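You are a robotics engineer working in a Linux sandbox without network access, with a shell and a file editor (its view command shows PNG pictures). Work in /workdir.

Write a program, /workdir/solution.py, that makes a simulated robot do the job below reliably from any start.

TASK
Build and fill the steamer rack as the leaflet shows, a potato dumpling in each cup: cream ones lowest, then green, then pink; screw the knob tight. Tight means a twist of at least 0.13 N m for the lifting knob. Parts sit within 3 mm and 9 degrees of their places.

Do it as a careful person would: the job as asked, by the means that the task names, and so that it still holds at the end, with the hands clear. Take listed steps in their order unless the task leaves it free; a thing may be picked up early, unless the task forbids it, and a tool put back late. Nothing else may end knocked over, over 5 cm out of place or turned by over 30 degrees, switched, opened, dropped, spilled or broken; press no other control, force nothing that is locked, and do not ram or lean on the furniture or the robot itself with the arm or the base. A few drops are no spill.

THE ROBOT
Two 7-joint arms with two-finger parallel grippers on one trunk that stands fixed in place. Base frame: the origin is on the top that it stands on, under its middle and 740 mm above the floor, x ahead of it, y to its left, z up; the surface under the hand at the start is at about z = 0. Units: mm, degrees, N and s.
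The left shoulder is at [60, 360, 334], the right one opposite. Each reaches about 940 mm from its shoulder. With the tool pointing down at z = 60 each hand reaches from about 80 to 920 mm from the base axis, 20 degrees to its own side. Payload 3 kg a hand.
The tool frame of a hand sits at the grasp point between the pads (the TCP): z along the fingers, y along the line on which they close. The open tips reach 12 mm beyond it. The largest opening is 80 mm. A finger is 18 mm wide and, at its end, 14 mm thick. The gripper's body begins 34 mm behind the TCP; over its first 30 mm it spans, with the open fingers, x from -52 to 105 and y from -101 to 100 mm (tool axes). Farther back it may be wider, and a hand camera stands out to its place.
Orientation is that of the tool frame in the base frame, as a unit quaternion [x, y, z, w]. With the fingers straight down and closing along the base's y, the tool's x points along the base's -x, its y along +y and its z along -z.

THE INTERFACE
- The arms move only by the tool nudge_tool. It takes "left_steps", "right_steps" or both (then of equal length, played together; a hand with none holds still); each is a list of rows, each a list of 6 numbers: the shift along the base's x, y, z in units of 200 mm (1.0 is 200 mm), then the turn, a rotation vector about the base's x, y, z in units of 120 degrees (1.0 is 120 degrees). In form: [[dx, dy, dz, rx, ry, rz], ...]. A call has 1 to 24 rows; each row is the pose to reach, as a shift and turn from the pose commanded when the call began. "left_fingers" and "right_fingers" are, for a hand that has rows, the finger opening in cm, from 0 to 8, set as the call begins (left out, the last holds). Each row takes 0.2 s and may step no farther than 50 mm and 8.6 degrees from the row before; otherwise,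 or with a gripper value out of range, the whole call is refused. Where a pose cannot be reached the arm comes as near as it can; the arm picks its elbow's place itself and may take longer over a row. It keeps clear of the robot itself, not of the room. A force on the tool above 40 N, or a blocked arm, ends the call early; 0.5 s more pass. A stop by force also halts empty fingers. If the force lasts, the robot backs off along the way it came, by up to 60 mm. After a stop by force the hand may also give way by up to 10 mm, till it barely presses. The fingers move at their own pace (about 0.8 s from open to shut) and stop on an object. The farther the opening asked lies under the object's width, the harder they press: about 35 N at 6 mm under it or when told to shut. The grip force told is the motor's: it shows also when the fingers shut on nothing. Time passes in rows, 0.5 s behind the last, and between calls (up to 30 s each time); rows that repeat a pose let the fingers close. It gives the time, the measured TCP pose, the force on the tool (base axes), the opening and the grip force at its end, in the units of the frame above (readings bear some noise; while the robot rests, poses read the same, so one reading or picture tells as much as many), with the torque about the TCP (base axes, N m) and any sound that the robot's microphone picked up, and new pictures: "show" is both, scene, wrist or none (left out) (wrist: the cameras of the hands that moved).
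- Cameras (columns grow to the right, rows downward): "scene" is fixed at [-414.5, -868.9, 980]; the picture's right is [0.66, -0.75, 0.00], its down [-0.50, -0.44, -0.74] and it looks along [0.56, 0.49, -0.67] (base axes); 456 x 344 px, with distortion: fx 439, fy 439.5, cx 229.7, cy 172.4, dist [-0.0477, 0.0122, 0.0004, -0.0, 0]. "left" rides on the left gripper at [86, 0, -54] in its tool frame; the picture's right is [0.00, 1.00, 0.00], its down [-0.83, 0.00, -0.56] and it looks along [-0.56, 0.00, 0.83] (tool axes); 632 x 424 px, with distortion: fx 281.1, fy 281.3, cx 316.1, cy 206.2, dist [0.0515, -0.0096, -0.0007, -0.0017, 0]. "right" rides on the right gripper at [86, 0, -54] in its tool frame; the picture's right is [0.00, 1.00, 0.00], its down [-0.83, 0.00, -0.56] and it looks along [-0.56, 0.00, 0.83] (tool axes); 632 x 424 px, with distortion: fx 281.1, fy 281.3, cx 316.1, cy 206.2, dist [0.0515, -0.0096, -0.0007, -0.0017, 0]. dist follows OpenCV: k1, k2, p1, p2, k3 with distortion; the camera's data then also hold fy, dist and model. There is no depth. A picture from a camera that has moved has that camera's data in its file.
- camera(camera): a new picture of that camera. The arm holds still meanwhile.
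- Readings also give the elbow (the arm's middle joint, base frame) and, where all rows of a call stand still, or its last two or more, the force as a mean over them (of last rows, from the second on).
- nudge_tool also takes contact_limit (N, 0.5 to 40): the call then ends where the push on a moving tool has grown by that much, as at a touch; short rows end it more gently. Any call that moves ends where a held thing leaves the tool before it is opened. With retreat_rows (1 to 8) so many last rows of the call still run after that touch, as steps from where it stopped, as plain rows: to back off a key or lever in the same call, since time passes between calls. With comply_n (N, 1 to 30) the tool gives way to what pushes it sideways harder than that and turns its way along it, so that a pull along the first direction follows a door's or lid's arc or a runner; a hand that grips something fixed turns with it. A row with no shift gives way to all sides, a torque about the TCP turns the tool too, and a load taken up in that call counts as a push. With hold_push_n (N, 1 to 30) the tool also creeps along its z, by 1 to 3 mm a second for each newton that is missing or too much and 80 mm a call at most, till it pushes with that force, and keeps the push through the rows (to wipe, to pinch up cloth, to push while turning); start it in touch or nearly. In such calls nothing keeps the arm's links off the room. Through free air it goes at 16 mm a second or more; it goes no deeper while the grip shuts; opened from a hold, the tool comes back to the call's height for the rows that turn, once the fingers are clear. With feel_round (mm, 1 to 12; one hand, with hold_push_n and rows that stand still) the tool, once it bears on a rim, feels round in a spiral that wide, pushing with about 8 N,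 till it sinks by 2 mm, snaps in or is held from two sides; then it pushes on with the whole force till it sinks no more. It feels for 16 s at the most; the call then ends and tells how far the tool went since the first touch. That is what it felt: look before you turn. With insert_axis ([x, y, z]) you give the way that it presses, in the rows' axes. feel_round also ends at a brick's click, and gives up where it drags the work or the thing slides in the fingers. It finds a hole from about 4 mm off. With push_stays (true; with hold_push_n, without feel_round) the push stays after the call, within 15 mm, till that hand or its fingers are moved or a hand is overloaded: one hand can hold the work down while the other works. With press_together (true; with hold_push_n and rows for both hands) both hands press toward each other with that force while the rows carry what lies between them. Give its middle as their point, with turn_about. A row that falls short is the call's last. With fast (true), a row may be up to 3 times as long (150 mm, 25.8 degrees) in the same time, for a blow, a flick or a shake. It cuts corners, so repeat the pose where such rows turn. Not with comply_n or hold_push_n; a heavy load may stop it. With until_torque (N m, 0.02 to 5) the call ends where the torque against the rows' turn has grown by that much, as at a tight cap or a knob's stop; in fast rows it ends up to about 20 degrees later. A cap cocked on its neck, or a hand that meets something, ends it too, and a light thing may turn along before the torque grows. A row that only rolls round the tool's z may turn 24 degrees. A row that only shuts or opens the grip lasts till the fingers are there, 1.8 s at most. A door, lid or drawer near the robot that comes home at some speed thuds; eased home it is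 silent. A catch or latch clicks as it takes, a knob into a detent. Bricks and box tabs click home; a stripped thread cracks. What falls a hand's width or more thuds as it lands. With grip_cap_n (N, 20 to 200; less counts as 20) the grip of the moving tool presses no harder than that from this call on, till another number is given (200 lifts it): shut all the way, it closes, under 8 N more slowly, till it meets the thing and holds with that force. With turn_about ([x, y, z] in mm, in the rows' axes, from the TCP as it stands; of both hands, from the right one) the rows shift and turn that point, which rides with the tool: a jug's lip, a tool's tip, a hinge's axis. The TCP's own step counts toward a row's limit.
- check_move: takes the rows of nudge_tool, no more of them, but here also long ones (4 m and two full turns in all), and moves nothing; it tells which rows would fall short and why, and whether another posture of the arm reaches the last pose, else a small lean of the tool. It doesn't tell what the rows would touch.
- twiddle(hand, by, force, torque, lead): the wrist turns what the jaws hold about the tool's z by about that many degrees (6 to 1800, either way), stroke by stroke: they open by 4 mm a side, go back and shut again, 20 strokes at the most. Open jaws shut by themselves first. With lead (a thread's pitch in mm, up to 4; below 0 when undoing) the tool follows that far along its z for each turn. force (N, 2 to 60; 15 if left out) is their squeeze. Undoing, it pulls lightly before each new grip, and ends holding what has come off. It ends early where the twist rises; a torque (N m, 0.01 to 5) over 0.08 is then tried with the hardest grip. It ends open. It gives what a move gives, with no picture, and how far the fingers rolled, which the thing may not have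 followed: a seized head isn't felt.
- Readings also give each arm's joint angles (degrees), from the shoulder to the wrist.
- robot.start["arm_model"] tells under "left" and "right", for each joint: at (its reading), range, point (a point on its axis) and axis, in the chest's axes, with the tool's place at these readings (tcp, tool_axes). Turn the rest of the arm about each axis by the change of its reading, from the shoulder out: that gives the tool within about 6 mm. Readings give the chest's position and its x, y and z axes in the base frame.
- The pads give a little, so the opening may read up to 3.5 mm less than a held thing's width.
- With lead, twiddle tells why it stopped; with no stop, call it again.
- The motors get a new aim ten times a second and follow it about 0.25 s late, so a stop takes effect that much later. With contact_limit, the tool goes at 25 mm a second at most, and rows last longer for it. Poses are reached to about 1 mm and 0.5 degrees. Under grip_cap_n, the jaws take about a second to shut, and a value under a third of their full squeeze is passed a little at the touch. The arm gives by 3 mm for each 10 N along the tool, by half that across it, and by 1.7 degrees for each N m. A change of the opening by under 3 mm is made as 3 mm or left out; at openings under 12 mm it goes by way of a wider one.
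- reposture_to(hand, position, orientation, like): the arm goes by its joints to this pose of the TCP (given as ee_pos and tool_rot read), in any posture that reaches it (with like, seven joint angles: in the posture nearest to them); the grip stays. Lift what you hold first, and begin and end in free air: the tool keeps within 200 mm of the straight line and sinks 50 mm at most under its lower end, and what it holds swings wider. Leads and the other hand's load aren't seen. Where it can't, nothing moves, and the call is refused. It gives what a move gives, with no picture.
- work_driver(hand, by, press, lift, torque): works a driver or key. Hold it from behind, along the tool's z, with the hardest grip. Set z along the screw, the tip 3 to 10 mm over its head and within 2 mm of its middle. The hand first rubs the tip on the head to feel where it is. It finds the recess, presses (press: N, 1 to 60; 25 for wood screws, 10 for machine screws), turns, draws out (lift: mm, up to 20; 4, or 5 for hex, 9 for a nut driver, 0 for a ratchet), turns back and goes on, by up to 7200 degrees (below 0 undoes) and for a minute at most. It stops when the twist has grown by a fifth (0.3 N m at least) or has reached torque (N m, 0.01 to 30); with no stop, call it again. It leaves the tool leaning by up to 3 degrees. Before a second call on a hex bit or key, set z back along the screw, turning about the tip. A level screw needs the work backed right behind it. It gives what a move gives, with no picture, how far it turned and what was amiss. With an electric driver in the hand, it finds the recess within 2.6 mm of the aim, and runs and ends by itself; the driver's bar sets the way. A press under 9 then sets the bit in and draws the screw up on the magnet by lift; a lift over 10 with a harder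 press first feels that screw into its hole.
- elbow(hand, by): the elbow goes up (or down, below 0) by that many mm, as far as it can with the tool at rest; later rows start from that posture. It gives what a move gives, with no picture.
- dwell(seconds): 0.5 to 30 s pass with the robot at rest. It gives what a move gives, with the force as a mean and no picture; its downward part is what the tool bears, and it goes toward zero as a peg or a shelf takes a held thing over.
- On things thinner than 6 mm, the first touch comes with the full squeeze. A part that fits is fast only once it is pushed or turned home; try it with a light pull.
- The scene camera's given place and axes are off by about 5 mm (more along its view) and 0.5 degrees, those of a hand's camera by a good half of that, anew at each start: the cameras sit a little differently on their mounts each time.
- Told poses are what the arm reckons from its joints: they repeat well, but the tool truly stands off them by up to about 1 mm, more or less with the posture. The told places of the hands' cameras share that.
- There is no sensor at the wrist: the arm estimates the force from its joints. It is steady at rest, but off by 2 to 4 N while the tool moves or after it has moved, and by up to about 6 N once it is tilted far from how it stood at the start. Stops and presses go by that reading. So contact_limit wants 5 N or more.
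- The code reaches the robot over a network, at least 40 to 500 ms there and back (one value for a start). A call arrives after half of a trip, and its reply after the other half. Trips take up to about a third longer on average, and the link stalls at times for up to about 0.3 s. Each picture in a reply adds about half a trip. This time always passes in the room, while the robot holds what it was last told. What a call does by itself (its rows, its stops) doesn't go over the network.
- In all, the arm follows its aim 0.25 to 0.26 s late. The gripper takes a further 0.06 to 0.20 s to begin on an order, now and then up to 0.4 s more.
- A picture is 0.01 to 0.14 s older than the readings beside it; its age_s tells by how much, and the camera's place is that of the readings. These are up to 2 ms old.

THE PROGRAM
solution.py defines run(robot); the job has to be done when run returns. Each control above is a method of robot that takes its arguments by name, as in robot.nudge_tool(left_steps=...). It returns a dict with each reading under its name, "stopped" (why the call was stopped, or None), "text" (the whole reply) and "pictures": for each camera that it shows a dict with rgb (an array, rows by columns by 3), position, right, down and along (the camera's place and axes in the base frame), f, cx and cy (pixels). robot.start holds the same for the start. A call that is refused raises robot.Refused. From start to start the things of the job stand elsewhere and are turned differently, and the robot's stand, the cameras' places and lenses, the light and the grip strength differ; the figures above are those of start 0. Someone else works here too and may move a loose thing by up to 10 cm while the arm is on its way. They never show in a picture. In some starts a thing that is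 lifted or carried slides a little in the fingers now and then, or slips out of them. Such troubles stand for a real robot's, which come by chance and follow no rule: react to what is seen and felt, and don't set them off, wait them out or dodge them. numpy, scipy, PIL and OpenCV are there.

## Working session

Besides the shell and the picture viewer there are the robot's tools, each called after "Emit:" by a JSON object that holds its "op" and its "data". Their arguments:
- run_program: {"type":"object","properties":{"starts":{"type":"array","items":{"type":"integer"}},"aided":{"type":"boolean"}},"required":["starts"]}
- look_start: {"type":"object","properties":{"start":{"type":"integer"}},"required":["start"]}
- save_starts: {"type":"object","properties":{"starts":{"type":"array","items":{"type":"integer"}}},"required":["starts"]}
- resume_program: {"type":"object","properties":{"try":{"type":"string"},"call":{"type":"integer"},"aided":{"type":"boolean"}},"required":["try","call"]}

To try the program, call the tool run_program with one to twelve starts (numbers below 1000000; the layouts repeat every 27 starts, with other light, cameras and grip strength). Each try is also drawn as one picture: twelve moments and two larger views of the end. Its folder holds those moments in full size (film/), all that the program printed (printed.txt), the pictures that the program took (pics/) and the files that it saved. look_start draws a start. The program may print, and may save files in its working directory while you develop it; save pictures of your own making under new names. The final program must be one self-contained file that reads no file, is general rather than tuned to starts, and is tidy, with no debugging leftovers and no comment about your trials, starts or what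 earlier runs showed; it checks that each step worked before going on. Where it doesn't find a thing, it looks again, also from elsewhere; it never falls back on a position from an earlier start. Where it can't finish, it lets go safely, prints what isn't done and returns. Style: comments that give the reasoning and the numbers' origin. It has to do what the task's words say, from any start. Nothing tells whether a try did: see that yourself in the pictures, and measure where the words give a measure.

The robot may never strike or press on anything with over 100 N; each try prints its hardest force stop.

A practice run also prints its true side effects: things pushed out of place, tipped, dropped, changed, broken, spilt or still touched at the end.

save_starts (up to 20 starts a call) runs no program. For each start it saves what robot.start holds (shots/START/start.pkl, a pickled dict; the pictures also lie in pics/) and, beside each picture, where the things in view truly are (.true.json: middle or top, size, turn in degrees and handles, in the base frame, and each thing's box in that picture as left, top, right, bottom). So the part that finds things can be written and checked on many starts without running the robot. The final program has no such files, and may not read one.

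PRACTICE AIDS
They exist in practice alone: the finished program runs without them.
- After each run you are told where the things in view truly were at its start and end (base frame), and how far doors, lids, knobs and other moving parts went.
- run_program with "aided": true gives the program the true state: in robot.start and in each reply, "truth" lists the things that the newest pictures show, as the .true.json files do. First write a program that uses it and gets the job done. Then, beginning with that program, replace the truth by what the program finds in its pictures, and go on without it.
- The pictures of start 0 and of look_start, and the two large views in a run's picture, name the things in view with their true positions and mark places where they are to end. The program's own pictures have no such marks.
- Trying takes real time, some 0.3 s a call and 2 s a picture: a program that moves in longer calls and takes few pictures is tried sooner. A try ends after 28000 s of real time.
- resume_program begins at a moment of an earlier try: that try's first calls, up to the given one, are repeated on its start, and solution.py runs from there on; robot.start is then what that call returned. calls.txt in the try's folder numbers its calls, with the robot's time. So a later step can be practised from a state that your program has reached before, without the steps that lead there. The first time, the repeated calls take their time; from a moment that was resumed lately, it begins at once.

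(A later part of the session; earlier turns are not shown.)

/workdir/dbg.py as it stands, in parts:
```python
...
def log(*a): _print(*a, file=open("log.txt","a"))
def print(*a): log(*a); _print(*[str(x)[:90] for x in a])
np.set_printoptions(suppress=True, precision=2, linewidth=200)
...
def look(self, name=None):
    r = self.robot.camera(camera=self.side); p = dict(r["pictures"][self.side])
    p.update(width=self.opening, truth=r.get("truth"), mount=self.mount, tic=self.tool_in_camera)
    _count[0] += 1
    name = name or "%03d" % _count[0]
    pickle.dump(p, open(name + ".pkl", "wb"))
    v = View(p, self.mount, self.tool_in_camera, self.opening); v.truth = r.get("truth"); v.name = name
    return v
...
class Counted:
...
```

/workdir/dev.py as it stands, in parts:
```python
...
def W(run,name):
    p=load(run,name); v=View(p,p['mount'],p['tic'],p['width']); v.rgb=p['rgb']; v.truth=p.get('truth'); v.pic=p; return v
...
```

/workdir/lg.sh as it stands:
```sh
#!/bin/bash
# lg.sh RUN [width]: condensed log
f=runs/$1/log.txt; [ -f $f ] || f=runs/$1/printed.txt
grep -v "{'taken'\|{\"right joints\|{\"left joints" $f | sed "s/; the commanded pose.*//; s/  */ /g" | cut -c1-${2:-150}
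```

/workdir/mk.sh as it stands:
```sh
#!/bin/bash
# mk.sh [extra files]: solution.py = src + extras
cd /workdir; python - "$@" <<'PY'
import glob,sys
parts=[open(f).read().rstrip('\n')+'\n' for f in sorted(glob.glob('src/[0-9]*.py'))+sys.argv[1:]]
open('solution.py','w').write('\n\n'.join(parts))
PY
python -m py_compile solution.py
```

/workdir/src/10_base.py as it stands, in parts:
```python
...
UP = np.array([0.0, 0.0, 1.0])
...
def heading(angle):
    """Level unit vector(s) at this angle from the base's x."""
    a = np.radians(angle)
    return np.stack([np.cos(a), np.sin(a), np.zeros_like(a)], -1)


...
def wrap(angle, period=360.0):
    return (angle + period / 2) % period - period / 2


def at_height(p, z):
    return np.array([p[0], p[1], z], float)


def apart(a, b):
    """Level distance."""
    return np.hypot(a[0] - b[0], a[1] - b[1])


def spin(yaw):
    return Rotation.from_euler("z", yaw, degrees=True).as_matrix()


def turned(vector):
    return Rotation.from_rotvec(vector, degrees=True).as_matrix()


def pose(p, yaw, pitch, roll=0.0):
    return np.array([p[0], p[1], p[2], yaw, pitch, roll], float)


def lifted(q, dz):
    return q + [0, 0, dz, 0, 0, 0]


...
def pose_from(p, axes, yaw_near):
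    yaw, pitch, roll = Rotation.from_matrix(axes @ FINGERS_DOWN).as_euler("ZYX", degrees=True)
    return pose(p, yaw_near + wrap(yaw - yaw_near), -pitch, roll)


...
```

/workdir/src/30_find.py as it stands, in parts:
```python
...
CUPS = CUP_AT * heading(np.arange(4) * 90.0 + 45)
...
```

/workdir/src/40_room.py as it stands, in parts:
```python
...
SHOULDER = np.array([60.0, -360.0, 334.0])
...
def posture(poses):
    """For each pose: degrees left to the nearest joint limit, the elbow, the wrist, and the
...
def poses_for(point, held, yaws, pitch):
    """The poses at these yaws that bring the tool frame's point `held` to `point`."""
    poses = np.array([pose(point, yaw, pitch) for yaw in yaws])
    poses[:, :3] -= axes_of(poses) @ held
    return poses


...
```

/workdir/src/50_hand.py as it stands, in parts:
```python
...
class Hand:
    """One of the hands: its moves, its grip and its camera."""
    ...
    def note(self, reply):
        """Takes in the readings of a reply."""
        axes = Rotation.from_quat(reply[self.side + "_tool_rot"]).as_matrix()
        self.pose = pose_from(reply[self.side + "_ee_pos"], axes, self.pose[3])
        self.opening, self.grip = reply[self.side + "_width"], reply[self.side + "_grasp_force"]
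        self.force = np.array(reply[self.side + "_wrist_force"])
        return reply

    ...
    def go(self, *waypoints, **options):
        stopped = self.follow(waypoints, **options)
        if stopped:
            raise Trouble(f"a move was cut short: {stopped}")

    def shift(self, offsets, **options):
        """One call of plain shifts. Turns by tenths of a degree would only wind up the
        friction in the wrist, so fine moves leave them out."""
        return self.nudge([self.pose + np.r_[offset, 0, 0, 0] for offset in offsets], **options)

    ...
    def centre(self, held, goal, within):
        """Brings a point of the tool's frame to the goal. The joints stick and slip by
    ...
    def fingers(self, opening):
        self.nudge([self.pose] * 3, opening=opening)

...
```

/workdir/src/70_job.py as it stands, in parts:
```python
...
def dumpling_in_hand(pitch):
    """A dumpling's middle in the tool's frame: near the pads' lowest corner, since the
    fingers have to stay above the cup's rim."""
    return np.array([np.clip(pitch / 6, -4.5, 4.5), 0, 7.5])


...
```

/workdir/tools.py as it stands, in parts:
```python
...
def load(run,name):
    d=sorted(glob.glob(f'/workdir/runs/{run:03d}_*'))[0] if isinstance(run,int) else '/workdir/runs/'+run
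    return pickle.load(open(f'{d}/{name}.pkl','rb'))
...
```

```bash
cd /workdir; ls ex*.py; cat ex13.py | head -60; ls -d runs/029* runs/030* runs/031*; cut -c1-170 runs/029*/printed.txt | grep -v "  ! " | head -70
```

```text
ex1.py
ex10.py
ex11.py
ex12.py
ex13.py
ex14.py
ex2.py
ex3.py
ex4.py
ex5.py
ex6.py
ex7.py
ex8.py
ex9.py
ex_res.py
def run(robot):
    H=Hand(robot,'right'); Hand(robot,'left').go(pose([380,480,500],0,0))
    H.go(pose([350,-520,300],-20,-25))
    D=[t for t in H.look().truth if 'dumpling' in t['name']]
    D.sort(key=lambda t:-apart(t['centre'],SHOULDER))
    print([k for k in robot.check_move(right_steps=[[0]*6])], [k for k in robot.camera(camera='right')])
    out=[]
    for k,(pre,X,o) in enumerate([(52,36.5,{}),(41.5,36.5,{}),(40,36.7,{}),(52,34.5,{}),(52,36.5,dict(grip_cap_n=20)),(41.5,36.5,dict(grip_cap_n=20))]):
      for j,off in enumerate((0,18,18)):
        d=D[k]; at=at_height(d['centre'],10)
        yaw=wrap(d['yaw']+off+20,36)-20
        g=poses_for(at+14.5*UP,dumpling_in_hand(-25),[yaw],-25)[0]
        H.fingers(52); H.go(lifted(g,45)); H.go(g,stride=10); H.centre(np.zeros(3),g[:3],0.7)
        if pre<50: H.fingers(pre)
        w0=H.opening; first=robot.camera(camera='right')['pictures']['right']['rgb']
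        r0=robot.nudge_tool(right_steps=[[0,0,0.001,0,0,0]],right_fingers=X/10,**o); H.note(r0); a=(H.opening,H.grip,r0['stopped'] is not None)
        pics=[robot.camera(camera='right')['pictures']['right']['rgb'] for _ in range(7)]
        r1=H.note(robot.dwell(seconds=0.5)); pics.append(robot.camera(camera='right')['pictures']['right']['rgb'])
        print(pre,X,o,off,w0,a,H.opening,H.grip,round(r1['t']-r0['t']-0.5,2))
        out.append(((pre,X,o,off,w0,a,H.opening,H.grip),[p[280:] for p in [first]+pics]))
        H.fingers(52); H.go(lifted(g,45))
    pickle.dump(out,open('pulse.pkl','wb'))
runs/029_start30
runs/029_start38
runs/029_start53
runs/030_start30
runs/030_start53
runs/031_start30
37.5 0 36.0/2.0 35.9/1.0 35.9/1.7 up 35.9/2.0 sw 35.9/1.6 [ 0.  0. 49.] 0
37.5 18 37.6/2.4 37.4/1.5! 37.4/2.4 up 37.4/2.2 sw 37.4/2.5 [ 0.  0. 50.] 1
37 0 33.8/14.6 37.4/0.2 37.2/0.0 up 37.2/1.6 sw 37.2/1.0 [ 0.  0. 48.] 0
37 18 37.6/2.7 37.4/2.1 37.4/2.5 up 37.4/2.4 sw 37.4/1.8 [ 1.  0. 49.] 0
36.5 0 36.8/1.0 36.8/0.7 36.8/1.0 up 36.8/0.8 sw 36.8/0.8 [-1.  0. 49.] 0
36.5 18 36.8/1.1! 37.0/2.1 37.0/2.2 up 37.0/2.2 sw 37.0/3.0 [-1.  0. 49.] 0
36 0 36.8/1.7 36.1/1.3! 36.1/1.6 up 36.1/1.1 sw 36.1/1.6 [ 0.  0. 50.] 0
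36 18 36.8/4.3 36.3/3.3 36.3/3.1 up 36.3/2.7 sw 36.3/3.1 [-1.  0. 49.] 0
35.5 0 36.1/1.5 36.0/1.6 36.0/1.7 up 36.0/1.4 sw 36.0/1.8 [ 0. -1. 49.] 0
35.5 18 31.6/12.7! 36.1/1.9 36.1/2.1 up 36.1/2.2 sw 36.1/2.3 [ 1. -1. 49.] 0
35 0 34.8/6.6 35.2/0.3! 35.7/1.7 up 35.7/1.8 sw 35.7/2.0 [ 0.  0. 49.] 0
35 18 34.9/5.9 34.9/0.0! 36.0/2.6 up 36.0/2.5 sw 36.0/2.5 [ 0.  1. 49.] 0
37.5 0 35.8/1.7 38.6/0.1 38.6/0.0 up 38.6/0.1 sw 38.6/0.1 [ 0. -1. 15.] 0
37.5 18 38.1/1.4 37.1/0.8! 37.4/0.4 up 37.4/1.0 sw 37.4/1.0 [-1. -1. 49.] 0
37 0 35.4/1.5 35.4/1.7 35.4/1.6 up 35.4/1.6 sw 35.4/1.1 [ 0. -1. 49.] 0
37 18 37.1/1.1! 37.3/1.0 37.3/1.3 up 37.1/1.0 sw 37.1/1.5 [ 0. -1. 49.] 0
36.5 0 36.6/1.5 36.5/0.4! 36.5/0.1 up 36.5/1.1 sw 36.5/0.5 [-1. -1. 50.] 1
36.5 18 37.0/2.2 37.0/1.3 37.0/1.1 up 37.0/1.5 sw 37.0/1.2 [ 0. -1. 49.] 1
36 0 36.5/1.4 36.3/1.1 36.5/1.0 up 36.3/1.3 sw 36.3/0.9 [ 1. -1. 50.] 0
36 18 35.0/17.7 36.0/0.1! 36.3/0.9 up 36.3/0.9 sw 36.3/1.4 [ 0. -1. 50.] 0
35.5 0 35.8/1.0 35.7/1.4 35.7/0.8 up 35.7/1.5 sw 35.7/1.4 [ 0. -1. 49.] 0
35.5 18 36.5/2.3 36.2/2.8 36.2/2.1 up 36.2/2.1 sw 36.2/2.7 [ 0.  0. 50.] 1
35 0 35.7/1.7 35.5/1.1 35.5/1.1 up 35.5/1.9 sw 35.5/1.4 [-1. -1. 49.] 0
35 18 35.7/3.0 35.5/2.8 35.5/3.0 up 35.5/2.4 sw 35.5/2.4 [ 1. -1. 50.] 1
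37.5 0 38.6/0.0 38.6/0.0 38.6/0.1 up 38.6/0.0 sw 38.6/0.1 [ 0.  0. 15.] 0
37.5 18 37.6/1.1 37.6/1.4 37.6/0.8 up 37.6/0.8 sw 37.6/0.6 [ 0. -1. 49.] 1
37 0 37.0/0.5 37.0/0.4 37.0/1.0 up 37.0/1.0 sw 37.0/0.6 [ 0.  0. 49.] 0
37 18 37.3/2.2 37.3/0.9! 37.3/0.9 up 37.3/1.9 sw 37.3/0.9 [-1.  0. 50.] 0
36.5 0 36.6/1.9! 36.6/1.0 36.6/1.7 up 36.6/1.6 sw 36.6/1.3 [ 0.  1. 50.] 0
36.5 18 37.0/1.5 37.0/2.1 37.0/1.8 up 37.0/1.5 sw 36.6/0.1! [-23.  64.  15.] 0
36 0 35.6/0.8! 35.6/1.1 35.6/1.0 up 35.6/1.4 sw 35.6/1.2 [ 1.  0. 49.] 0
36 18 36.3/2.8 36.3/1.9 36.3/1.9 up 36.3/1.7 sw 36.3/1.8 [-1.  0. 50.] 0
35.5 0 35.6/0.9 35.6/1.6! 35.6/1.5 up 35.6/1.6 sw 35.6/1.4 [ 0.  0. 50.] 0
35.5 18 36.3/2.3 36.0/2.5 36.0/1.9 up 36.0/1.7 sw 36.0/1.8 [-1.  0. 50.] 0
35 0 35.6/2.0 35.6/1.8 35.6/1.4 up 35.3/1.2 sw 35.3/1.3 [-2.  0. 49.] 0
35 18 35.6/2.9 35.6/2.2 35.6/2.8 up 35.6/2.4 sw 35.6/2.3 [-1.  0. 50.] 0
```

```bash
cd /workdir; cut -c1-200 runs/030*/printed.txt | grep -v "  ! " | head -44; ls runs/030_start30; grep -n "held thing" runs/032_start60/printed.txt | head -2 | cut -c1-400
```

```text
['stopped', 'text', 'every row is in reach', 'truth', 'pictures'] ['stopped', 'text', 'taken', 'truth', 'pictures']
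52 36.5 {} 0 52.0 (36.6, 1.2, False) 36.4 0.7 4.6
52 36.5 {} 18 51.4 (37.8, 2.2, False) 37.4 1.8 4.5
52 36.5 {} 18 52.4 (37.2, 4.3, False) 36.6 2.5 5.0
41.5 36.5 {} 0 41.5 (33.8, 0.6, True) 36.4 1.2 4.7
41.5 36.5 {} 18 41.5 (37.0, 3.0, False) 36.8 2.8 4.7
41.5 36.5 {} 18 41.7 (32.2, 11.3, True) 37.4 2.4 4.6
40 36.7 {} 0 40.4 (36.8, 1.2, False) 36.8 1.4 4.8
40 36.7 {} 18 39.9 (32.4, 11.1, True) 37.5 1.7 4.9
40 36.7 {} 18 40.5 (36.8, 2.5, True) 36.8 2.2 4.8
52 34.5 {} 0 51.8 (35.2, 3.5, False) 34.8 2.5 4.8
52 34.5 {} 18 51.8 (34.9, 6.6, False) 35.7 2.9 4.7
52 34.5 {} 18 51.8 (35.5, 5.2, False) 35.7 3.1 4.8
52 36.5 {'grip_cap_n': 20} 0 51.6 (35.7, 2.3, True) 35.5 1.7 5.1
52 36.5 {'grip_cap_n': 20} 18 51.6 (37.6, 2.6, False) 36.9 1.8 4.7
52 36.5 {'grip_cap_n': 20} 18 51.9 (36.9, 3.7, False) 37.2 1.7 5.0
41.5 36.5 {'grip_cap_n': 20} 0 41.2 (36.8, 1.2, False) 36.6 1.0 4.8
41.5 36.5 {'grip_cap_n': 20} 18 41.5 (37.2, 3.0, False) 36.9 2.6 4.6
41.5 36.5 {'grip_cap_n': 20} 18 41.9 (36.8, 2.7, False) 36.6 2.3 4.9
['stopped', 'text', 'every row is in reach', 'truth', 'pictures'] ['stopped', 'text', 'taken', 'truth', 'pictures']
52 36.5 {} 0 52.1 (36.3, 1.5, True) 36.3 0.8 3.0
52 36.5 {} 18 52.1 (36.6, 1.6, False) 36.6 1.6 3.3
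52 36.5 {} 18 51.5 (37.0, 1.9, False) 36.6 0.5 3.2
41.5 36.5 {} 0 41.6 (36.6, 0.9, False) 36.6 0.7 3.1
41.5 36.5 {} 18 41.6 (36.3, 1.0, True) 36.6 1.3 3.1
41.5 36.5 {} 18 41.6 (37.0, 1.6, False) 37.0 1.8 3.1
40 36.7 {} 0 39.9 (37.0, 0.6, False) 37.0 0.9 3.2
40 36.7 {} 18 39.9 (34.0, 2.3, True) 36.6 0.7 3.3
40 36.7 {} 18 39.6 (37.0, 0.6, True) 37.0 0.7 3.1
52 34.5 {} 0 51.8 (28.1, 14.6, True) 34.6 0.2 3.1
52 34.5 {} 18 51.5 (30.4, 2.2, True) 34.6 0.7 3.2
52 34.5 {} 18 51.5 (34.3, 1.8, True) 34.6 0.3 3.1
52 36.5 {'grip_cap_n': 20} 0 51.8 (35.3, 2.8, False) 35.0 1.4 3.1
52 36.5 {'grip_cap_n': 20} 18 52.1 (37.0, 2.5, False) 36.6 1.6 3.2
52 36.5 {'grip_cap_n': 20} 18 51.5 (37.0, 2.9, False) 36.6 2.0 3.3
41.5 36.5 {'grip_cap_n': 20} 0 41.6 (35.0, 3.4, False) 34.6 2.3 3.1
41.5 36.5 {'grip_cap_n': 20} 18 41.9 (46.5, 0.1, True) 37.0 1.6 3.2
41.5 36.5 {'grip_cap_n': 20} 18 41.9 (30.7, 2.4, True) 37.0 0.8 3.1
001.pkl
calls.txt
film
film.png
pics
printed.txt
pulse.pkl
solution.py
43:  ! 149 nudge_tool 227.0 {'stopped': 'stopped in row 3 (right hand): the held thing left the tool; the commanded pose is now the measured one'}
54:  ! 172 nudge_tool 264.4 {'stopped': 'stopped in row 3 (right hand): the held thing left the tool; the commanded pose is now the measured one'}
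```

```bash
cd /workdir; cat > ex15.py <<'E'
def run(robot):
    robot=Counted(robot)
    H=Hand(robot,'right'); Hand(robot,'left').go(pose([380,480,500],0,0))
    H.go(pose([350,-520,300],-20,-25))
    D=[t for t in H.look().truth if 'dumpling' in t['name']]
    D.sort(key=lambda t:-apart(t['centre'],SHOULDER))
    def tru(at):
        t=min([t for t in H.look().truth if 'dumpling' in t['name']],key=lambda t:apart(t['centre'],at)); return np.array(t['centre'])-at, t['tilt']
    for k,(X,off) in enumerate(product((37.4,36.6,35.8,34.5),(0,1.2,2.4))):
        if k>=len(D): break
        d=D[k]; at=at_height(d['centre'],10)
        if apart(at,SHOULDER)<210: continue
        yaw=wrap(d['yaw']+(18 if k%2==0 else 0)+20,36)-20
        g=poses_for(at+14.5*UP+off*heading(yaw+90),dumpling_in_hand(-25),[yaw],-25)[0]
        H.fingers(52); H.go(lifted(g,45)); H.fingers(X); w0=H.opening
        H.go(lifted(g,16),stride=10); H.centre(np.zeros(3),g[:3]+16*UP,0.5); f0=H.force
        st=H.shift(np.outer([2,4,6,8,10,12,14,16,16,16],-UP)); a=(H.opening,H.grip,H.force-f0,H.pose[2]-g[2])
        H.note(robot.dwell(seconds=1)); b=(H.opening,H.grip)
        H.go(lifted(g,40),stride=10); H.go(lifted(g,40)+[60,0,0,20,0,0],stride=28); H.go(lifted(g,40),stride=28)
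        print(d['name'][:5],at[:2],X,off,k%2,'w0',w0,st is not None,*a,b,'up',H.opening,H.grip,*tru(at+14.5*UP))
        H.go(lifted(g,1),stride=10); H.fingers(52); H.go(lifted(g,45))
E
sed -i 's/^def print(\*a): log(\*a); _print(\*\[str(x)\[:90\] for x in a\])/def print(*a): log(*a); _print(*[str(np.round(x,1) if isinstance(x,(float,np.ndarray)) else x)[:90] for x in a])/' dbg.py; ./mk.sh dbg.py ex15.py
```

```text
(no output)
```

Emit:
{"op": "run_program", "data": {"starts": [60,53,58], "aided": true}}

```text
start 60: the program ran to its end; ended at 229 s after 140 calls; force stops 0; side effects: none; picture: runs/033_start60/film.png
truly, at the start (base frame, mm): steamer foot middle [337.0, -196.0, 94.0], turned -83.0 degrees; plain dumpling middle [272.0, -618.0, 25.0], turned -71.0 degrees; plain dumpling middle [409.0, -571.0, 25.0], turned -71.0 degrees; plain dumpling middle [341.0, -595.0, 25.0], turned -71.0 degrees; plain dumpling middle [228.0, -489.0, 25.0], turned -71.0 degrees; steamer tray middle [257.0, -20.0, 9.0], turned -88.0 degrees; spacer tube middle [186.0, -154.0, 14.0], turned -105.0 degrees; spinach dumpling middle [387.0, -507.0, 25.0], turned -71.0 degrees; spinach dumpling middle [342.0, -378.0, 25.0], turned -71.0 degrees; spinach dumpling middle [250.0, -554.0, 25.0], turned -71.0 degrees; spinach dumpling middle [318.0, -530.0, 25.0], turned -71.0 degrees; steamer tray middle [460.0, -10.0, 9.0], turned -104.0 degrees; spacer tube middle [206.0, -215.0, 14.0], turned -94.0 degrees; beet dumpling middle [296.0, -466.0, 25.0], turned -71.0 degrees; beet dumpling middle [364.0, -443.0, 25.0], turned -71.0 degrees; beet dumpling middle [206.0, -425.0, 25.0], turned -71.0 degrees
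truly, at the end (base frame, mm): steamer foot middle [337.0, -196.0, 94.0], turned -83.0 degrees; plain dumpling middle [273.0, -617.0, 25.0], turned -71.0 degrees; plain dumpling middle [409.0, -571.0, 25.0], turned -70.0 degrees; plain dumpling middle [227.0, -490.0, 25.0], turned -71.0 degrees; steamer tray middle [257.0, -20.0, 9.0], turned -88.0 degrees; spacer tube middle [186.0, -154.0, 14.0], turned -105.0 degrees; spinach dumpling middle [387.0, -505.0, 25.0], turned -72.0 degrees; spinach dumpling middle [340.0, -379.0, 25.0], turned -70.0 degrees; spinach dumpling middle [250.0, -552.0, 25.0], turned -71.0 degrees; spinach dumpling middle [320.0, -528.0, 25.0], turned -71.0 degrees; steamer tray middle [460.0, -10.0, 9.0], turned -104.0 degrees; spacer tube middle [206.0, -215.0, 14.0], turned -94.0 degrees; beet dumpling middle [295.0, -464.0, 25.0], turned -82.0 degrees; beet dumpling middle [365.0, -443.0, 25.0], turned -71.0 degrees; beet dumpling middle [206.0, -425.0, 25.0], turned -71.0 degrees; beet dumpling middle [274.0, -402.0, 25.0], turned -71.0 degrees
plain [ 409. -571.] 37.4 0 0 w0 37.0 False 37.2 1.4 [0.4 1.5 1.5] 0.5 (37.2, 1.5) up 37.2 1.3 [-1.  -1.  39.5] 1
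plain [ 341. -595.] 37.4 1.2 1 w0 37.2 False 37.5 1.7 [-1.2  1.5  0.2] -0.1 (37.5, 1.4) up 37.5 1.2 [ 1.   2.  40.5] 0
spina [ 387. -507.] 37.4 2.4 0 w0 37.5 False 37.2 1.5 [-0.4  0.4  1.9] -0.3 (37.2, 1.0) up 37.2 1.3 [ 0.   4.  40.5] 0
plain [ 272. -618.] 36.6 0 1 w0 36.2 False 36.5 1.2 [-0.1  0.1  2.3] 0.4 (36.5, 1.1) up 36.5 1.3 [ 0.   1.  39.5] 0
beet  [ 364. -443.] 36.6 1.2 0 w0 36.5 False 36.8 0.2 [ 0.7  0.1 -0.3] 0.2 (37.0, 0.7) up 37.0 0.7 [ 1.   0.  39.5] 0
spina [ 318. -530.] 36.6 2.4 1 w0 37.0 False 36.8 1.1 [ 0.4 -0.5  1.2] -0.2 (37.0, 3.2) up 36.2 0.0 [2.  2.  0.5] 0
spina [ 342. -378.] 35.8 0 0 w0 35.5 False 35.2 2.9 [ 1.6 -0.2  4.7] 1.0 (35.2, 2.9) up 35.2 2.5 [-2.  -1.  38.5] 0
spina [ 250. -554.] 35.8 1.2 1 w0 35.2 False 35.5 1.4 [0.2 0.7 0.8] -0.1 (35.5, 1.7) up 35.5 1.4 [ 0.   1.  40.5] 0
beet  [ 296. -466.] 35.8 2.4 0 w0 35.5 False 35.2 2.2 [0.7 0.7 1.6] 0.3 (35.5, 2.4) up 35.2 2.3 [-2.   2.  40.5] 1
plain [ 228. -489.] 34.5 0 1 w0 34.2 False 34.8 2.0 [-0.9  0.7 -1.2] 0.7 (34.8, 2.4) up 34.8 1.7 [ 0.  -1.  39.5] 0

start 53: the program ran to its end; ended at 228 s after 139 calls; force stops 0; side effects: none; picture: runs/033_start53/film.png
truly, at the start (base frame, mm): steamer foot middle [329.0, -200.0, 94.0], turned -90.0 degrees; plain dumpling middle [272.0, -580.0, 25.0], turned -70.0 degrees; plain dumpling middle [408.0, -531.0, 25.0], turned -70.0 degrees; plain dumpling middle [340.0, -555.0, 25.0], turned -70.0 degrees; plain dumpling middle [226.0, -453.0, 25.0], turned -70.0 degrees; steamer tray middle [275.0, -20.0, 9.0], turned -82.0 degrees; spacer tube middle [197.0, -139.0, 14.0], turned -77.0 degrees; spinach dumpling middle [384.0, -467.0, 25.0], turned -70.0 degrees; spinach dumpling middle [337.0, -339.0, 25.0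], turned -70.0 degrees; spinach dumpling middle [249.0, -517.0, 25.0], turned -70.0 degrees; spinach dumpling middle [317.0, -492.0, 25.0], turned -70.0 degrees; steamer tray middle [460.0, -10.0, 9.0], turned -104.0 degrees; spacer tube middle [230.0, -189.0, 14.0], turned -83.0 degrees; beet dumpling middle [293.0, -428.0, 25.0], turned -70.0 degrees; beet dumpling middle [361.0, -403.0, 25.0], turned -70.0 degrees; beet dumpling middle [202.0, -389.0, 25.0], turned -70.0 degrees
truly, at the end (base frame, mm): steamer foot middle [329.0, -200.0, 94.0], turned -90.0 degrees; plain dumpling middle [272.0, -581.0, 25.0], turned -70.0 degrees; plain dumpling middle [341.0, -555.0, 25.0], turned -70.0 degrees; plain dumpling middle [226.0, -453.0, 25.0], turned -70.0 degrees; steamer tray middle [275.0, -20.0, 9.0], turned -82.0 degrees; spacer tube middle [197.0, -139.0, 14.0], turned -77.0 degrees; spinach dumpling middle [383.0, -464.0, 25.0], turned -72.0 degrees; spinach dumpling middle [337.0, -339.0, 25.0], turned -74.0 degrees; spinach dumpling middle [249.0, -516.0, 25.0], turned -70.0 degrees; spinach dumpling middle [318.0, -490.0, 25.0], turned -70.0 degrees; steamer tray middle [460.0, -10.0, 9.0], turned -104.0 degrees; spacer tube middle [230.0, -189.0, 14.0], turned -83.0 degrees; beet dumpling middle [288.0, -423.0, 25.0], turned -84.0 degrees; beet dumpling middle [362.0, -402.0, 25.0], turned -70.0 degrees; beet dumpling middle [202.0, -389.0, 25.0], turned -70.0 degrees; beet dumpling middle [270.0, -364.0, 25.0], turned -70.0 degrees
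plain [ 408. -531.] 37.4 0 0 w0 37.0 False 37.3 1.0 [ 1.  -2.3  3.5] 0.4 (37.3, 0.9) up 37.3 1.4 [-1.  -1.  40.5] 0
plain [ 340. -555.] 37.4 1.2 1 w0 37.3 False 37.6 1.5 [ 2.3 -0.2  0.3] 0.2 (37.6, 0.7) up 37.6 1.2 [ 1.   1.  40.5] 0
spina [ 384. -467.] 37.4 2.4 0 w0 37.6 False 37.6 0.6 [ 1.  -0.8 -0.9] 0.0 (37.6, 0.4) up 37.6 0.7 [ 0.   3.  40.5] 0
plain [ 272. -580.] 36.6 0 1 w0 36.6 False 37.0 1.5 [ 0.3 -1.4  0.5] 0.7 (37.0, 1.5) up 37.0 1.0 [ 0.  -1.  39.5] 0
beet  [ 361. -403.] 36.6 1.2 0 w0 37.0 False 36.6 1.9 [-0.6  1.1 -1.1] -0.1 (36.6, 1.1) up 36.6 1.1 [ 1.   2.  39.5] 1
spina [ 317. -492.] 36.6 2.4 1 w0 36.6 False 37.0 2.0 [-0.1 -0.2  2.4] -0.1 (37.0, 1.2) up 37.0 1.2 [ 1.   3.  37.5] 3
spina [ 337. -339.] 35.8 0 0 w0 36.0 False 36.0 1.6 [-0.6 -1.9  3.1] 0.2 (36.0, 2.4) up 36.0 2.3 [ 0.   1.  40.5] 1
spina [ 249. -517.] 35.8 1.2 1 w0 36.0 False 35.3 1.2 [ 0.  -0.9 -1.9] 0.3 (35.3, 2.0) up 35.3 1.4 [ 1.   2.  39.5] 0
beet  [ 293. -428.] 35.8 2.4 0 w0 35.3 False 36.0 2.2 [ 0.8 -0.8  1.8] 1.2 (35.6, 1.2) up 35.6 1.4 [-5.   5.  38.5] 0

start 58: the program crashed; ended at 171 s after 92 calls; force stops 2, the hardest at 40 N; side effects: steam plain0 is still touched; picture: runs/033_start58/film.png
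truly, at the start (base frame, mm): steamer foot middle [338.0, -215.0, 94.0], turned -77.0 degrees; plain dumpling middle [261.0, -599.0, 25.0], turned -76.0 degrees; plain dumpling middle [400.0, -563.0, 25.0], turned -76.0 degrees; plain dumpling middle [331.0, -581.0, 25.0], turned -76.0 degrees; plain dumpling middle [227.0, -467.0, 25.0], turned -76.0 degrees; steamer tray middle [275.0, -20.0, 9.0], turned -82.0 degrees; spacer tube middle [180.0, -158.0, 14.0], turned -94.0 degrees; spinach dumpling middle [383.0, -497.0, 25.0], turned -76.0 degrees; spinach dumpling middle [349.0, -366.0, 25.0], turned -76.0 degrees; spinach dumpling middle [244.0, -533.0, 25.0], turned -76.0 degrees; spinach dumpling middle [314.0, -515.0, 25.0], turned -76.0 degrees; steamer tray middle [465.0, -17.0, 9.0], turned -100.0 degrees; spacer tube middle [223.0, -156.0, 14.0], turned -100.0 degrees; beet dumpling middle [297.0, -449.0, 25.0], turned -76.0 degrees; beet dumpling middle [366.0, -431.0, 25.0], turned -76.0 degrees; beet dumpling middle [210.0, -402.0, 25.0], turned -76.0 degrees
truly, at the end (base frame, mm): steamer foot middle [338.0, -215.0, 94.0], turned -77.0 degrees; plain dumpling middle [300.0, -553.0, 23.0], turned -83.0 degrees; plain dumpling middle [331.0, -579.0, 25.0], turned -82.0 degrees; plain dumpling middle [227.0, -467.0, 25.0], turned -76.0 degrees; steamer tray middle [275.0, -20.0, 9.0], turned -82.0 degrees; spacer tube middle [180.0, -158.0, 14.0], turned -94.0 degrees; spinach dumpling middle [383.0, -496.0, 25.0], turned -76.0 degrees; spinach dumpling middle [349.0, -366.0, 25.0], turned -76.0 degrees; spinach dumpling middle [244.0, -533.0, 25.0], turned -76.0 degrees; spinach dumpling middle [314.0, -512.0, 25.0], turned -75.0 degrees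; steamer tray middle [465.0, -17.0, 9.0], turned -100.0 degrees; spacer tube middle [223.0, -156.0, 14.0], turned -100.0 degrees; beet dumpling middle [297.0, -449.0, 25.0], turned -76.0 degrees; beet dumpling middle [367.0, -431.0, 25.0], turned -76.0 degrees; beet dumpling middle [210.0, -402.0, 25.0], turned -76.0 degrees; beet dumpling middle [280.0, -384.0, 25.0], turned -76.0 degrees
plain [ 400. -563.] 37.4 0 0 w0 37.0 False 37.7 1.1 [ 0.2 -0.1  0.4] 0.8 (37.5, 1.1) up 37.5 1.5 [ 1.   0.  39.5] 0
spina [ 383. -497.] 37.4 1.2 1 w0 37.5 False 37.7 0.3 [ 0.3 -0.7 -0.5] 0.0 (37.5, 1.7) up 37.7 1.8 [ 0.   1.  39.5] 0
plain [ 331. -581.] 37.4 2.4 0 w0 37.7 False 38.1 1.2 [-0.7 -0.7 -0.9] -0.6 (37.5, 1.6) up 37.5 1.5 [ 0.   2.  40.5] 0
beet  [ 366. -431.] 36.6 0 1 w0 36.5 False 37.0 0.6 [-0.3  0.5  0.6] 0.1 (37.0, 0.9) up 37.0 1.3 [-1.   0.  39.5] 0
plain [ 261. -599.] 36.6 1.2 0 w0 37.0 False 37.0 0.0 [1.5 0.1 1.4] 0.0 (37.0, 0.1) up 37.0 0.0 [36.  40.   0.5] 0
spina [ 314. -515.] 36.6 2.4 1 w0 37.0 True 36.8 0.0 [0.5 1.1 1.2] 10.9 (36.8, 0.1) up 37.0 0.1 [0.  3.  0.5] 0
Traceback (most recent call last):
  File "solution.py", line 1980, in run
    H.go(lifted(g,1),stride=10); H.fingers(52); H.go(lifted(g,45))
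    ~~~~^^^^^^^^^^^^^^^^^^^^^^^
  File "solution.py", line 966, in go
    raise Trouble(f"a move was cut short: {stopped}")
<run_path>.Trouble: a move was cut short: stopped in row 5 (right hand): the force on the tool passed its limit at 40 N (the readings are from after the stop); the commanded pose is now the measured one
```

```bash
cd /workdir
cat > t23.py <<'E'
from dev import *
def offs(run):
    hist={}
    for f in sorted(glob.glob('runs/%s/[0-9][0-9][0-9].pkl'%run)):
        T=pickle.load(open(f,'rb')).get('truth') or []
        tr=[t for t in T if 'tray' in t['name'] and t['centre'][2]>25 and t['centre'][2]<130 and t['tilt']<2]
        for d in T:
            if 'dumpling' not in d['name']: continue
            for t in tr:
                if abs(d['centre'][2]-t['centre'][2]-8.5)<3 and apart(d['centre'],t['centre'])<60:
                    cups=np.array(t['centre'])+CUPS@spin(t['yaw']).T; k=np.argmin([apart(c,d['centre']) for c in cups])
                    hist.setdefault((round(t['centre'][2]/46),k),[]).append((f[-7:-4],(np.array(d['centre'])-cups[k])[:2],d['tilt']))
    return hist
if __name__=='__main__':
  for r in sorted(glob.glob('runs/'+sys.argv[1]+'*')):
    h=offs(r[5:]); print(r[5:],' '.join('%.1f>%.1f'%(np.hypot(*v[0][1]),np.hypot(*v[-1][1])) for k,v in sorted(h.items())))
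  for k,v in sorted(offs(sys.argv[2]).items())[:4]: print(k,[(a,*b.round().astype(int).tolist()) for a,b,c in v[::max(len(v)//8,1)]])
E
python t23.py 032 032_start60; python -c "
import pickle; print([t for t in pickle.load(open('/workdir/runs/032_start60/050.pkl','rb'))['truth'] if 'dump' in t['name']][0])" | cut -c1-500
```

```text
032_start54 1.6>4.5 0.6>1.3 2.4>4.0 3.0>5.9 2.4>1.9 0.9>2.4 2.3>2.3 1.9>1.9
032_start55 
032_start57 
032_start58 1.4>1.4 1.6>1.6 1.9>1.9 1.6>1.6 1.3>1.3 0.9>0.9 2.6>2.4 1.4>1.4
032_start59 2.5>2.5 1.8>1.8 0.3>0.3 2.8>2.8 1.9>2.6 0.6>0.6 2.5>2.5 3.3>3.3
032_start60 1.0>0.4 1.1>1.0 3.4>3.4 4.9>3.6 1.2>0.9 1.2>1.9 1.2>1.1 0.6>0.9
032_start62 
032_start64 0.9>0.9 2.2>2.2 2.7>2.7 2.6>2.6 2.6>2.6 1.6>1.6 1.6>1.8
032_start65 1.1>1.1 1.2>1.2 2.3>2.3 2.8>2.8
032_start68 2.0>2.0 1.0>1.0 1.4>2.4 2.7>2.7 1.0>1.7 2.4>0.7 2.3>1.0 1.3>1.0 1.9>2.3 0.5>1.4 1.3>2.3 0.6>0.6
032_start73 0.8>0.8 0.6>0.6 1.7>1.7 3.0>3.0 1.2>1.2 2.0>2.0 2.0>2.0 0.2>0.2
032_start80 2.0>2.0 0.6>1.6 2.1>2.1 0.4>0.4
(1, np.int64(0)) [('048', -1, 0), ('061', -1, 0), ('074', 0, 0), ('087', 0, 0), ('100', 0, 0), ('113', 0, 0), ('126', 0, 0), ('139', 0, 0), ('152', 0, 0)]
(1, np.int64(1)) [('043', -1, -1), ('056', -1, -1), ('069', 0, 0), ('082', 0, 0), ('095', 0, 0), ('108', 0, 0), ('121', 0, 0), ('134', 0, 0), ('147', 0, 0)]
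(1, np.int64(2)) [('053', -3, -2), ('065', -3, -2), ('077', -3, -2), ('089', -3, -2), ('101', -3, -2), ('113', -3, -2), ('125', -3, -2), ('137', -3, -2), ('149', -3, -2)]
(1, np.int64(3)) [('058', -4, -2), ('069', -3, -2), ('080', -3, -2), ('091', -3, -2), ('102', -3, -2), ('113', -3, -2), ('124', -3, -2), ('135', -3, -2), ('146', -3, -2)]
{'name': 'plain dumpling', 'centre': [416.0, -200.0, 41.0], 'size': [40.0, 38.0, 29.0], 'yaw': -105.0, 'tilt': 0, 'foot_top_z': [27.0, 56.0]}
```

```bash
cd /workdir; cat > t24.py <<'E'
from t23 import *
for k,v in sorted(offs('032_start54').items()):
    out=[];last=None
    for a,b,c in v:
        if last is None or np.abs(b-last).max()>0.8: out.append('%s:(%.1f,%.1f)t%d'%(a,*b,c)); last=b
    print(k,*out)
last=None
for f in sorted(glob.glob('runs/032_start54/[0-9][0-9][0-9].pkl')):
    T=pickle.load(open(f,'rb'))['truth']; x=[(t['name'][8:],t['centre'],t['yaw'],t['tilt']) for t in T if ('foot' in t['name'] or 'tray' in t['name'] and 25<t['centre'][2]<40)]
    if x!=last and len(x)==2: print(f[-7:-4],x); last=x
E
python t24.py; ./lg.sh 032_start54 | grep "^#" | head -24 | cut -c1-34 | paste - - -
```

```text
(1, np.int64(0)) 079:(1.4,0.8)t0 096:(0.4,0.8)t0 108:(4.4,0.8)t0
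(1, np.int64(1)) 063:(0.2,-0.6)t0 096:(-0.8,-0.6)t0 108:(1.2,-0.6)t0
(1, np.int64(2)) 069:(1.6,-1.8)t0 096:(0.6,-1.8)t0 108:(3.6,-1.8)t0
(1, np.int64(3)) 074:(1.8,-2.4)t0 096:(0.8,-2.4)t0 108:(4.8,-3.4)t0
(2, np.int64(0)) 106:(0.2,2.4)t0 108:(1.2,1.4)t0
(2, np.int64(1)) 101:(-0.4,-0.8)t0 108:(1.6,-1.8)t0
(2, np.int64(2)) 111:(1.8,-1.4)t0
(2, np.int64(3)) 116:(0.4,1.8)t0
023 [('foot', [399.0, -197.0, 94.0], -64.0, 0), ('tray', [398.0, -197.0, 33.0], -154.0, 0)]
096 [('foot', [399.0, -197.0, 94.0], -64.0, 0), ('tray', [399.0, -197.0, 33.0], -154.0, 0)]
108 [('foot', [399.0, -197.0, 94.0], -64.0, 0), ('tray', [399.0, -198.0, 33.0], -154.0, 0)]
# 0 tray call 28 pic 9 t 44.2 cpu 	# 1 tube call 83 pic 23 t 129.8 cp	# 2 tube call 92 pic 25 t 145.1 cp
# 3 tube call 120 pic 33 t 189.9 c	# 4 tube call 130 pic 35 t 208.6 c	# 5 tube call 158 pic 43 t 253.6 c
# 6 tube call 163 pic 44 t 262.2 c	# 7 tube call 187 pic 52 t 299.3 c	# 8 cream call 211 pic 58 t 344.6 
# 9 cream call 234 pic 63 t 385.9 	# 10 cream call 260 pic 69 t 431.4	# 11 cream call 285 pic 74 t 474.2
# 12 tray call 311 pic 80 t 521.6 	# 13 tube call 352 pic 90 t 585.9 	# 14 green call 376 pic 96 t 630.8
# 15 green call 399 pic 101 t 672.	# 16 green call 421 pic 106 t 711.	# 17 green call 445 pic 111 t 751.
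# 18 tray call 471 pic 117 t 797.0	# 19 tube call 514 pic 127 t 864.0	# 20 pink call 540 pic 133 t 910.7
# 21 pink call 563 pic 138 t 950.9	# 22 pink call 585 pic 143 t 987.9	# 23 pink call 607 pic 148 t 1024.
```

```bash
cd /workdir; ./lg.sh 032_start54 | awk '/^# 16 /,/^# 17 /';  ./lg.sh 032_start54 | awk '/^# 1 /,/^# 8 /' | grep -v "post\|rings\|in hand"; awk '$1>=420 && $1<=434 {print $1,$2,"p",$3,$4,$5,"q",$10,$11,$12,$13,$14,$15,$16,"w",$20,"F",$22,$23,$24}' runs/032_start54/arm.txt | sed 's/00 / /g'; python - <<'E'
import sys; sys.path.insert(0,'/workdir')
from dev import *
for n in ('106','107','108'):
    print(n,[(t['centre'][:2]) for t in W('032_start54',n).truth if 'plain' in t['name']])
E
```

```text
# 16 green call 421 pic 106 t 711.4 cpu 61
 margins [7.66 7.5 ]
 plan 1 [ 388.54 -358.88 10. ] [ 388.24 -359.4 33.06 60. -25. 0. ] [ 355.22 -182.03 110.18 120. -25. 0. ]
 seen green [ 388.43 -358.77 10. ] [-0.11 0.1 0. ] 0.0
 ! 427 nudge_tool 724.4 {'the right forearm leant on something, up to 16 N': ''}
 ! 428 nudge_tool 725.8 {'the right forearm leant on something, up to 6 N': ''}
 ! 429 nudge_tool 727.2 {'the right forearm leant on something, up to 6 N': ''}
 ! 430 nudge_tool 729.6 {'the right forearm leant on something, up to 18 N': ''}
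 ! 431 nudge_tool 731.2 {'stopped': 'stopped in row 3 (right hand): the held thing left the tool
 ! 432 nudge_tool 732.7 {'the right forearm leant on something, up to 10 N': ''}
 ! 433 dwell 734.6 {'the right forearm leant on something, up to 5 N': ''}
 grip [ 388.13 -359.3 33.06 60. -25. 0. ] [ 0.77 0.7 -0.06] 36.8 0.8 8.32
 ! 434 nudge_tool 736.6 {'the right forearm leant on something, up to 5 N': ''}
 in hand [1.08 1.09 0. ] [0. 0. 0.]
 in hand [-0.02 0.24 0. ] [0. 0. 0.]
 dots [ 0.31 -0.46 3.3 ]
 in hand [-0.11 -0.15 0. ] [0. 0. 0.]
 cup green 1.69
 cup green 2.12
# 17 green call 445 pic 111 t 751.6 cpu 63
# 1 tube call 83 pic 23 t 129.8 cpu 13
 seen tube [ 270.04 -213.79 28. ] [ 0.75 -0.08 28. ] 0.0
 grip [ 267.93 -209.26 23. 115. -38. 0. ] [-0.23 0.36 0.4 ] 22.0 42.4 2.91
# 2 tube call 92 pic 25 t 145.1 cpu 14
# 3 tube call 120 pic 33 t 189.9 cpu 19
 seen tube [ 271.18 -213.79 28. ] [-0.07 -0.15 28. ] 0.0
 grip [ 267.64 -210.25 23. 135. -38. 0. ] [ 0.66 0.25 -0.5 ] 21.3 43.1 3.1
# 4 tube call 130 pic 35 t 208.6 cpu 21
# 5 tube call 158 pic 43 t 253.6 cpu 26
Looking again: the tube is not where it was
# 6 tube call 163 pic 44 t 262.2 cpu 26
# 7 tube call 187 pic 52 t 299.3 cpu 32
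 seen tube [ 234.19 -253.08 28. ] [ 1.05 -0.37 28. ] 0.0
 grip [ 239.17 -253.51 23. -5. -38. 0. ] [ 0.33 -0.29 0.1 ] 21.3 43.1 2.78
 lowest [ 403.45 -190.89 98.46 54.74 -38.1 -0.12] 33
 stud [array([ 0.04, -0.52, 189. ])] [ -0.22 0.52 177.39]
 wiggled None [ 0.06 0.54 167.84] [-0.8 -0.8 0.9]
 lowered None [-0.22 0.4 75.64] [-2.8 2.5 2. ]
# 8 cream call 211 pic 58 t 344.6 cpu 33
420.0 711.4 p 444.2 -212.4 145.4 q -80.0 -39.8 93.0 142.7 66.9 73.6 20.9 w 46.5 F 0.7 -2.4 0.600
422.0 715.7 p 444.3 -212.4 145.3 q -80.1 -39.8 93.0 142.7 67.0 73.6 20.9 w 52.5 F 0.7 -2.4 0.500
424.0 719.1 p 474.7 -304.1 145.7 q -93.5 -40.2 102.9 133.0 32.7 69.0 -41.2 w 52.5 F -1.6 -1.3 1.500
425.0 722.1 p 387.6 -359.2 65.3 q -89.5 -33.8 111.1 157.3 29.2 33.6 -68.0 w 52.5 F -0.9 -1.9 2.000
427.0 724.4 p 388.9 -360.2 44.4 q -96.4 -35.5 118.7 155.9 31.8 30.8 -69.0 w 52.5 F -1.2 -1.5 3.100
428.0 725.8 p 388.8 -358.7 45.3 q -95.9 -35.3 118.4 156.0 31.7 30.9 -68.8 w 52.5 F -1.0 -1.7 2.700
429.0 727.2 p 388.2 -358.9 45.2 q -95.7 -35.2 118.3 156.1 31.7 30.9 -68.8 w 52.5 F -0.9 -1.5 2.500
430.0 729.6 p 388.7 -358.7 33.1 q -99.4 -36.3 122.5 155.3 33.5 29.2 -69.5 w 52.5 F -1.0 -0.9 2.300
431.0 731.2 p 388.1 -358.9 33.0 q -99.3 -36.5 122.4 155.2 33.2 29.7 -69.4 w 36.8 F -0.9 -1.1 1.900
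432.0 732.7 p 389.0 -358.5 33.0 q -99.4 -36.3 122.5 155.3 33.5 29.2 -69.5 w 36.8 F -1.0 -1.0 1.800
433.0 734.6 p 388.9 -358.6 33.0 q -99.4 -36.3 122.5 155.3 33.5 29.2 -69.5 w 36.8 F -0.9 -1.0 1.800
434.0 736.6 p 387.9 -359.1 68.1 q -88.9 -33.4 110.2 157.4 28.3 33.9 -67.5 w 36.8 F -0.7 -1.9 1.200
106 [[443.0, -213.0], [355.0, -184.0], [415.0, -154.0], [384.0, -241.0]]
107 [[443.0, -213.0], [355.0, -184.0], [415.0, -154.0], [384.0, -241.0]]
108 [[445.0, -214.0], [359.0, -186.0], [418.0, -155.0], [388.0, -242.0]]
```

```bash
cd /workdir; grep -c "leant" runs/03[12]*/printed.txt runs/028*/printed.txt; grep -h "  ! " runs/032*/printed.txt runs/028*/printed.txt | grep -v "held thing left" | sed 's/^ *! [0-9]* [a-z_]* [0-9.]* //; s/[0-9.]\+/N/g' | cut -c1-150 | sort | uniq -c | sort -rn | head; cat > t25.py <<'E'
from dev import *
import re
AM=pickle.load(open('shots/0/start.pkl','rb'))['arm_model']['right']
def frames(q):
    """points and axes of the 7 joints in the base frame"""
    R=np.eye(3); t=np.zeros(3); P=[];A=[]
    for k in range(7):
        p=R@np.array(AM['point'][k])+t; a=R@np.array(AM['axis'][k]); P.append(p+[0,0,334]); A.append(a)
        Q=turned(a*(q[k]-AM['at'][k])); R=Q@R; t=Q@(t-p)+p
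    return np.array(P),np.array(A),R@np.array(AM['tcp'])+t+[0,0,334],R@np.array(AM['tool_axes']).T
if __name__=='__main__':
  for f in sorted(glob.glob('runs/03[12]*/printed.txt')):
    run=os.path.dirname(f); 
    if not os.path.exists(run+'/arm.txt'): continue
    a=np.loadtxt(run+'/arm.txt'); txt=open(f).read(); 
    marks=[(int(c),int(k)) for k,c in re.findall(r'^# (\d+) \w+ call (\d+)',txt,re.M)]
    for n,F in re.findall(r'! (\d+) \w+ [\d.]+ .*leant on something, up to (\d+)',txt):
        r=a[a[:,0]==int(n)][0]; k=max([k for c,k in marks if c<=int(n)]); st=pickle.load(open(run+'/state%02d.pkl'%k,'rb'))
        P,A,tcp,ax=frames(r[9:16]); q=pose_from(r[2:5],Rotation.from_quat(r[5:9]).as_matrix(),0); sp,el,wr,si=posture(q[None])
        top=at_height(st['rack']['post'],189); x5=np.cross(A[5],A[4])
        print(run[5:],n,F,q.round(),'wrist',P[5].round(),(wr[0]-P[5]).round(),'axis6',A[5],si[0],'post in link5',np.array([x5,A[5],A[4]])@(top-P[5]),len(st['rack']['parts']))
E
python t25.py
```

```text
runs/031_start30/printed.txt:0
runs/032_start54/printed.txt:8
runs/032_start55/printed.txt:0
runs/032_start57/printed.txt:0
runs/032_start58/printed.txt:0
runs/032_start59/printed.txt:0
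runs/032_start60/printed.txt:0
runs/032_start62/printed.txt:0
runs/032_start64/printed.txt:0
runs/032_start65/printed.txt:0
runs/032_start68/printed.txt:0
runs/032_start73/printed.txt:0
runs/032_start80/printed.txt:0
runs/028_start30/printed.txt:2
runs/028_start37/printed.txt:0
runs/028_start38/printed.txt:0
runs/028_start53/printed.txt:0
    929 {"right joints allow a turn about the tool's z of": [N, -N]}
    515   ! N camera None {'taken': ''}
     99 {"right joints allow a turn about the tool's z of": [N, -N], 'stops so far': N}
      7 {'the right forearm leant on something, up to N N': ''}
      7 {"left joints allow a turn about the tool's z of": [N, -N]}
      1 {'stopped': 'the twist at the wrist rose to the torque asked for'}
      1 {'stopped': 'stopped in row N (right hand): the arm was blocked (forearm on something outside); the commanded pose is now the measured one', "right jo
      1 {'stopped': 'stopped in row N (right hand): it sank and bears again, or is held from two sides; the commanded pose is now the measured one', 'the righ
      1 {'stopped': "stopped in row N (right hand): the force on the tool changed by as much as was asked; the commanded pose now lies on the row's line, as f
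      1 {"right joints allow a turn about the tool's z of": [N, -N], 'the right forearm leant on something, up to N N': '', 'stops so far': N}
032_start54 427 16 [ 389. -360.   44.   60.  -25.    0.] wrist [ 348. -269.  246.] [ 21. -66.  21.] axis6 [ 0.12  0.91 -0.39] [-0.66  0.74 -0.14] post in link5 [-31.52  93.91  35.44] 4
032_start54 428 6 [ 389. -359.   45.   60.  -25.    0.] wrist [ 347. -268.  247.] [ 22. -65.  21.] axis6 [ 0.11  0.91 -0.39] [-0.66  0.74 -0.14] post in link5 [-31.92  93.12  37.46] 4
032_start54 429 6 [ 388. -359.   45.   60.  -25.    0.] wrist [ 347. -268.  247.] [ 22. -66.  21.] axis6 [ 0.11  0.91 -0.39] [-0.66  0.74 -0.14] post in link5 [-32.45  92.93  38.19] 4
032_start54 430 18 [ 389. -359.   33.   60.  -25.    0.] wrist [ 347. -267.  234.] [ 22. -67.  22.] axis6 [ 0.13  0.91 -0.39] [-0.66  0.74 -0.14] post in link5 [-35.84  88.1   25.62] 4
032_start54 431 12 [ 388. -359.   33.   60.  -25.    0.] wrist [ 348. -267.  234.] [ 22. -66.  22.] axis6 [ 0.12  0.91 -0.39] [-0.66  0.74 -0.14] post in link5 [-35.84  87.72  25.36] 4
032_start54 432 10 [ 389. -358.   33.   60.  -25.    0.] wrist [ 347. -267.  234.] [ 21. -67.  21.] axis6 [ 0.13  0.91 -0.39] [-0.66  0.74 -0.14] post in link5 [-35.84  88.1   25.62] 4
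032_start54 433 5 [ 389. -359.   33.   60.  -25.    0.] wrist [ 347. -267.  234.] [ 21. -67.  21.] axis6 [ 0.13  0.91 -0.39] [-0.66  0.74 -0.14] post in link5 [-35.84  88.1   25.62] 4
032_start54 434 5 [ 388. -359.   68.   60.  -25.   -0.] wrist [ 346. -270.  270.] [ 18. -59.  20.] axis6 [ 0.09  0.92 -0.39] [-0.6   0.78 -0.17] post in link5 [-24.53 103.11  59.85] 4
```

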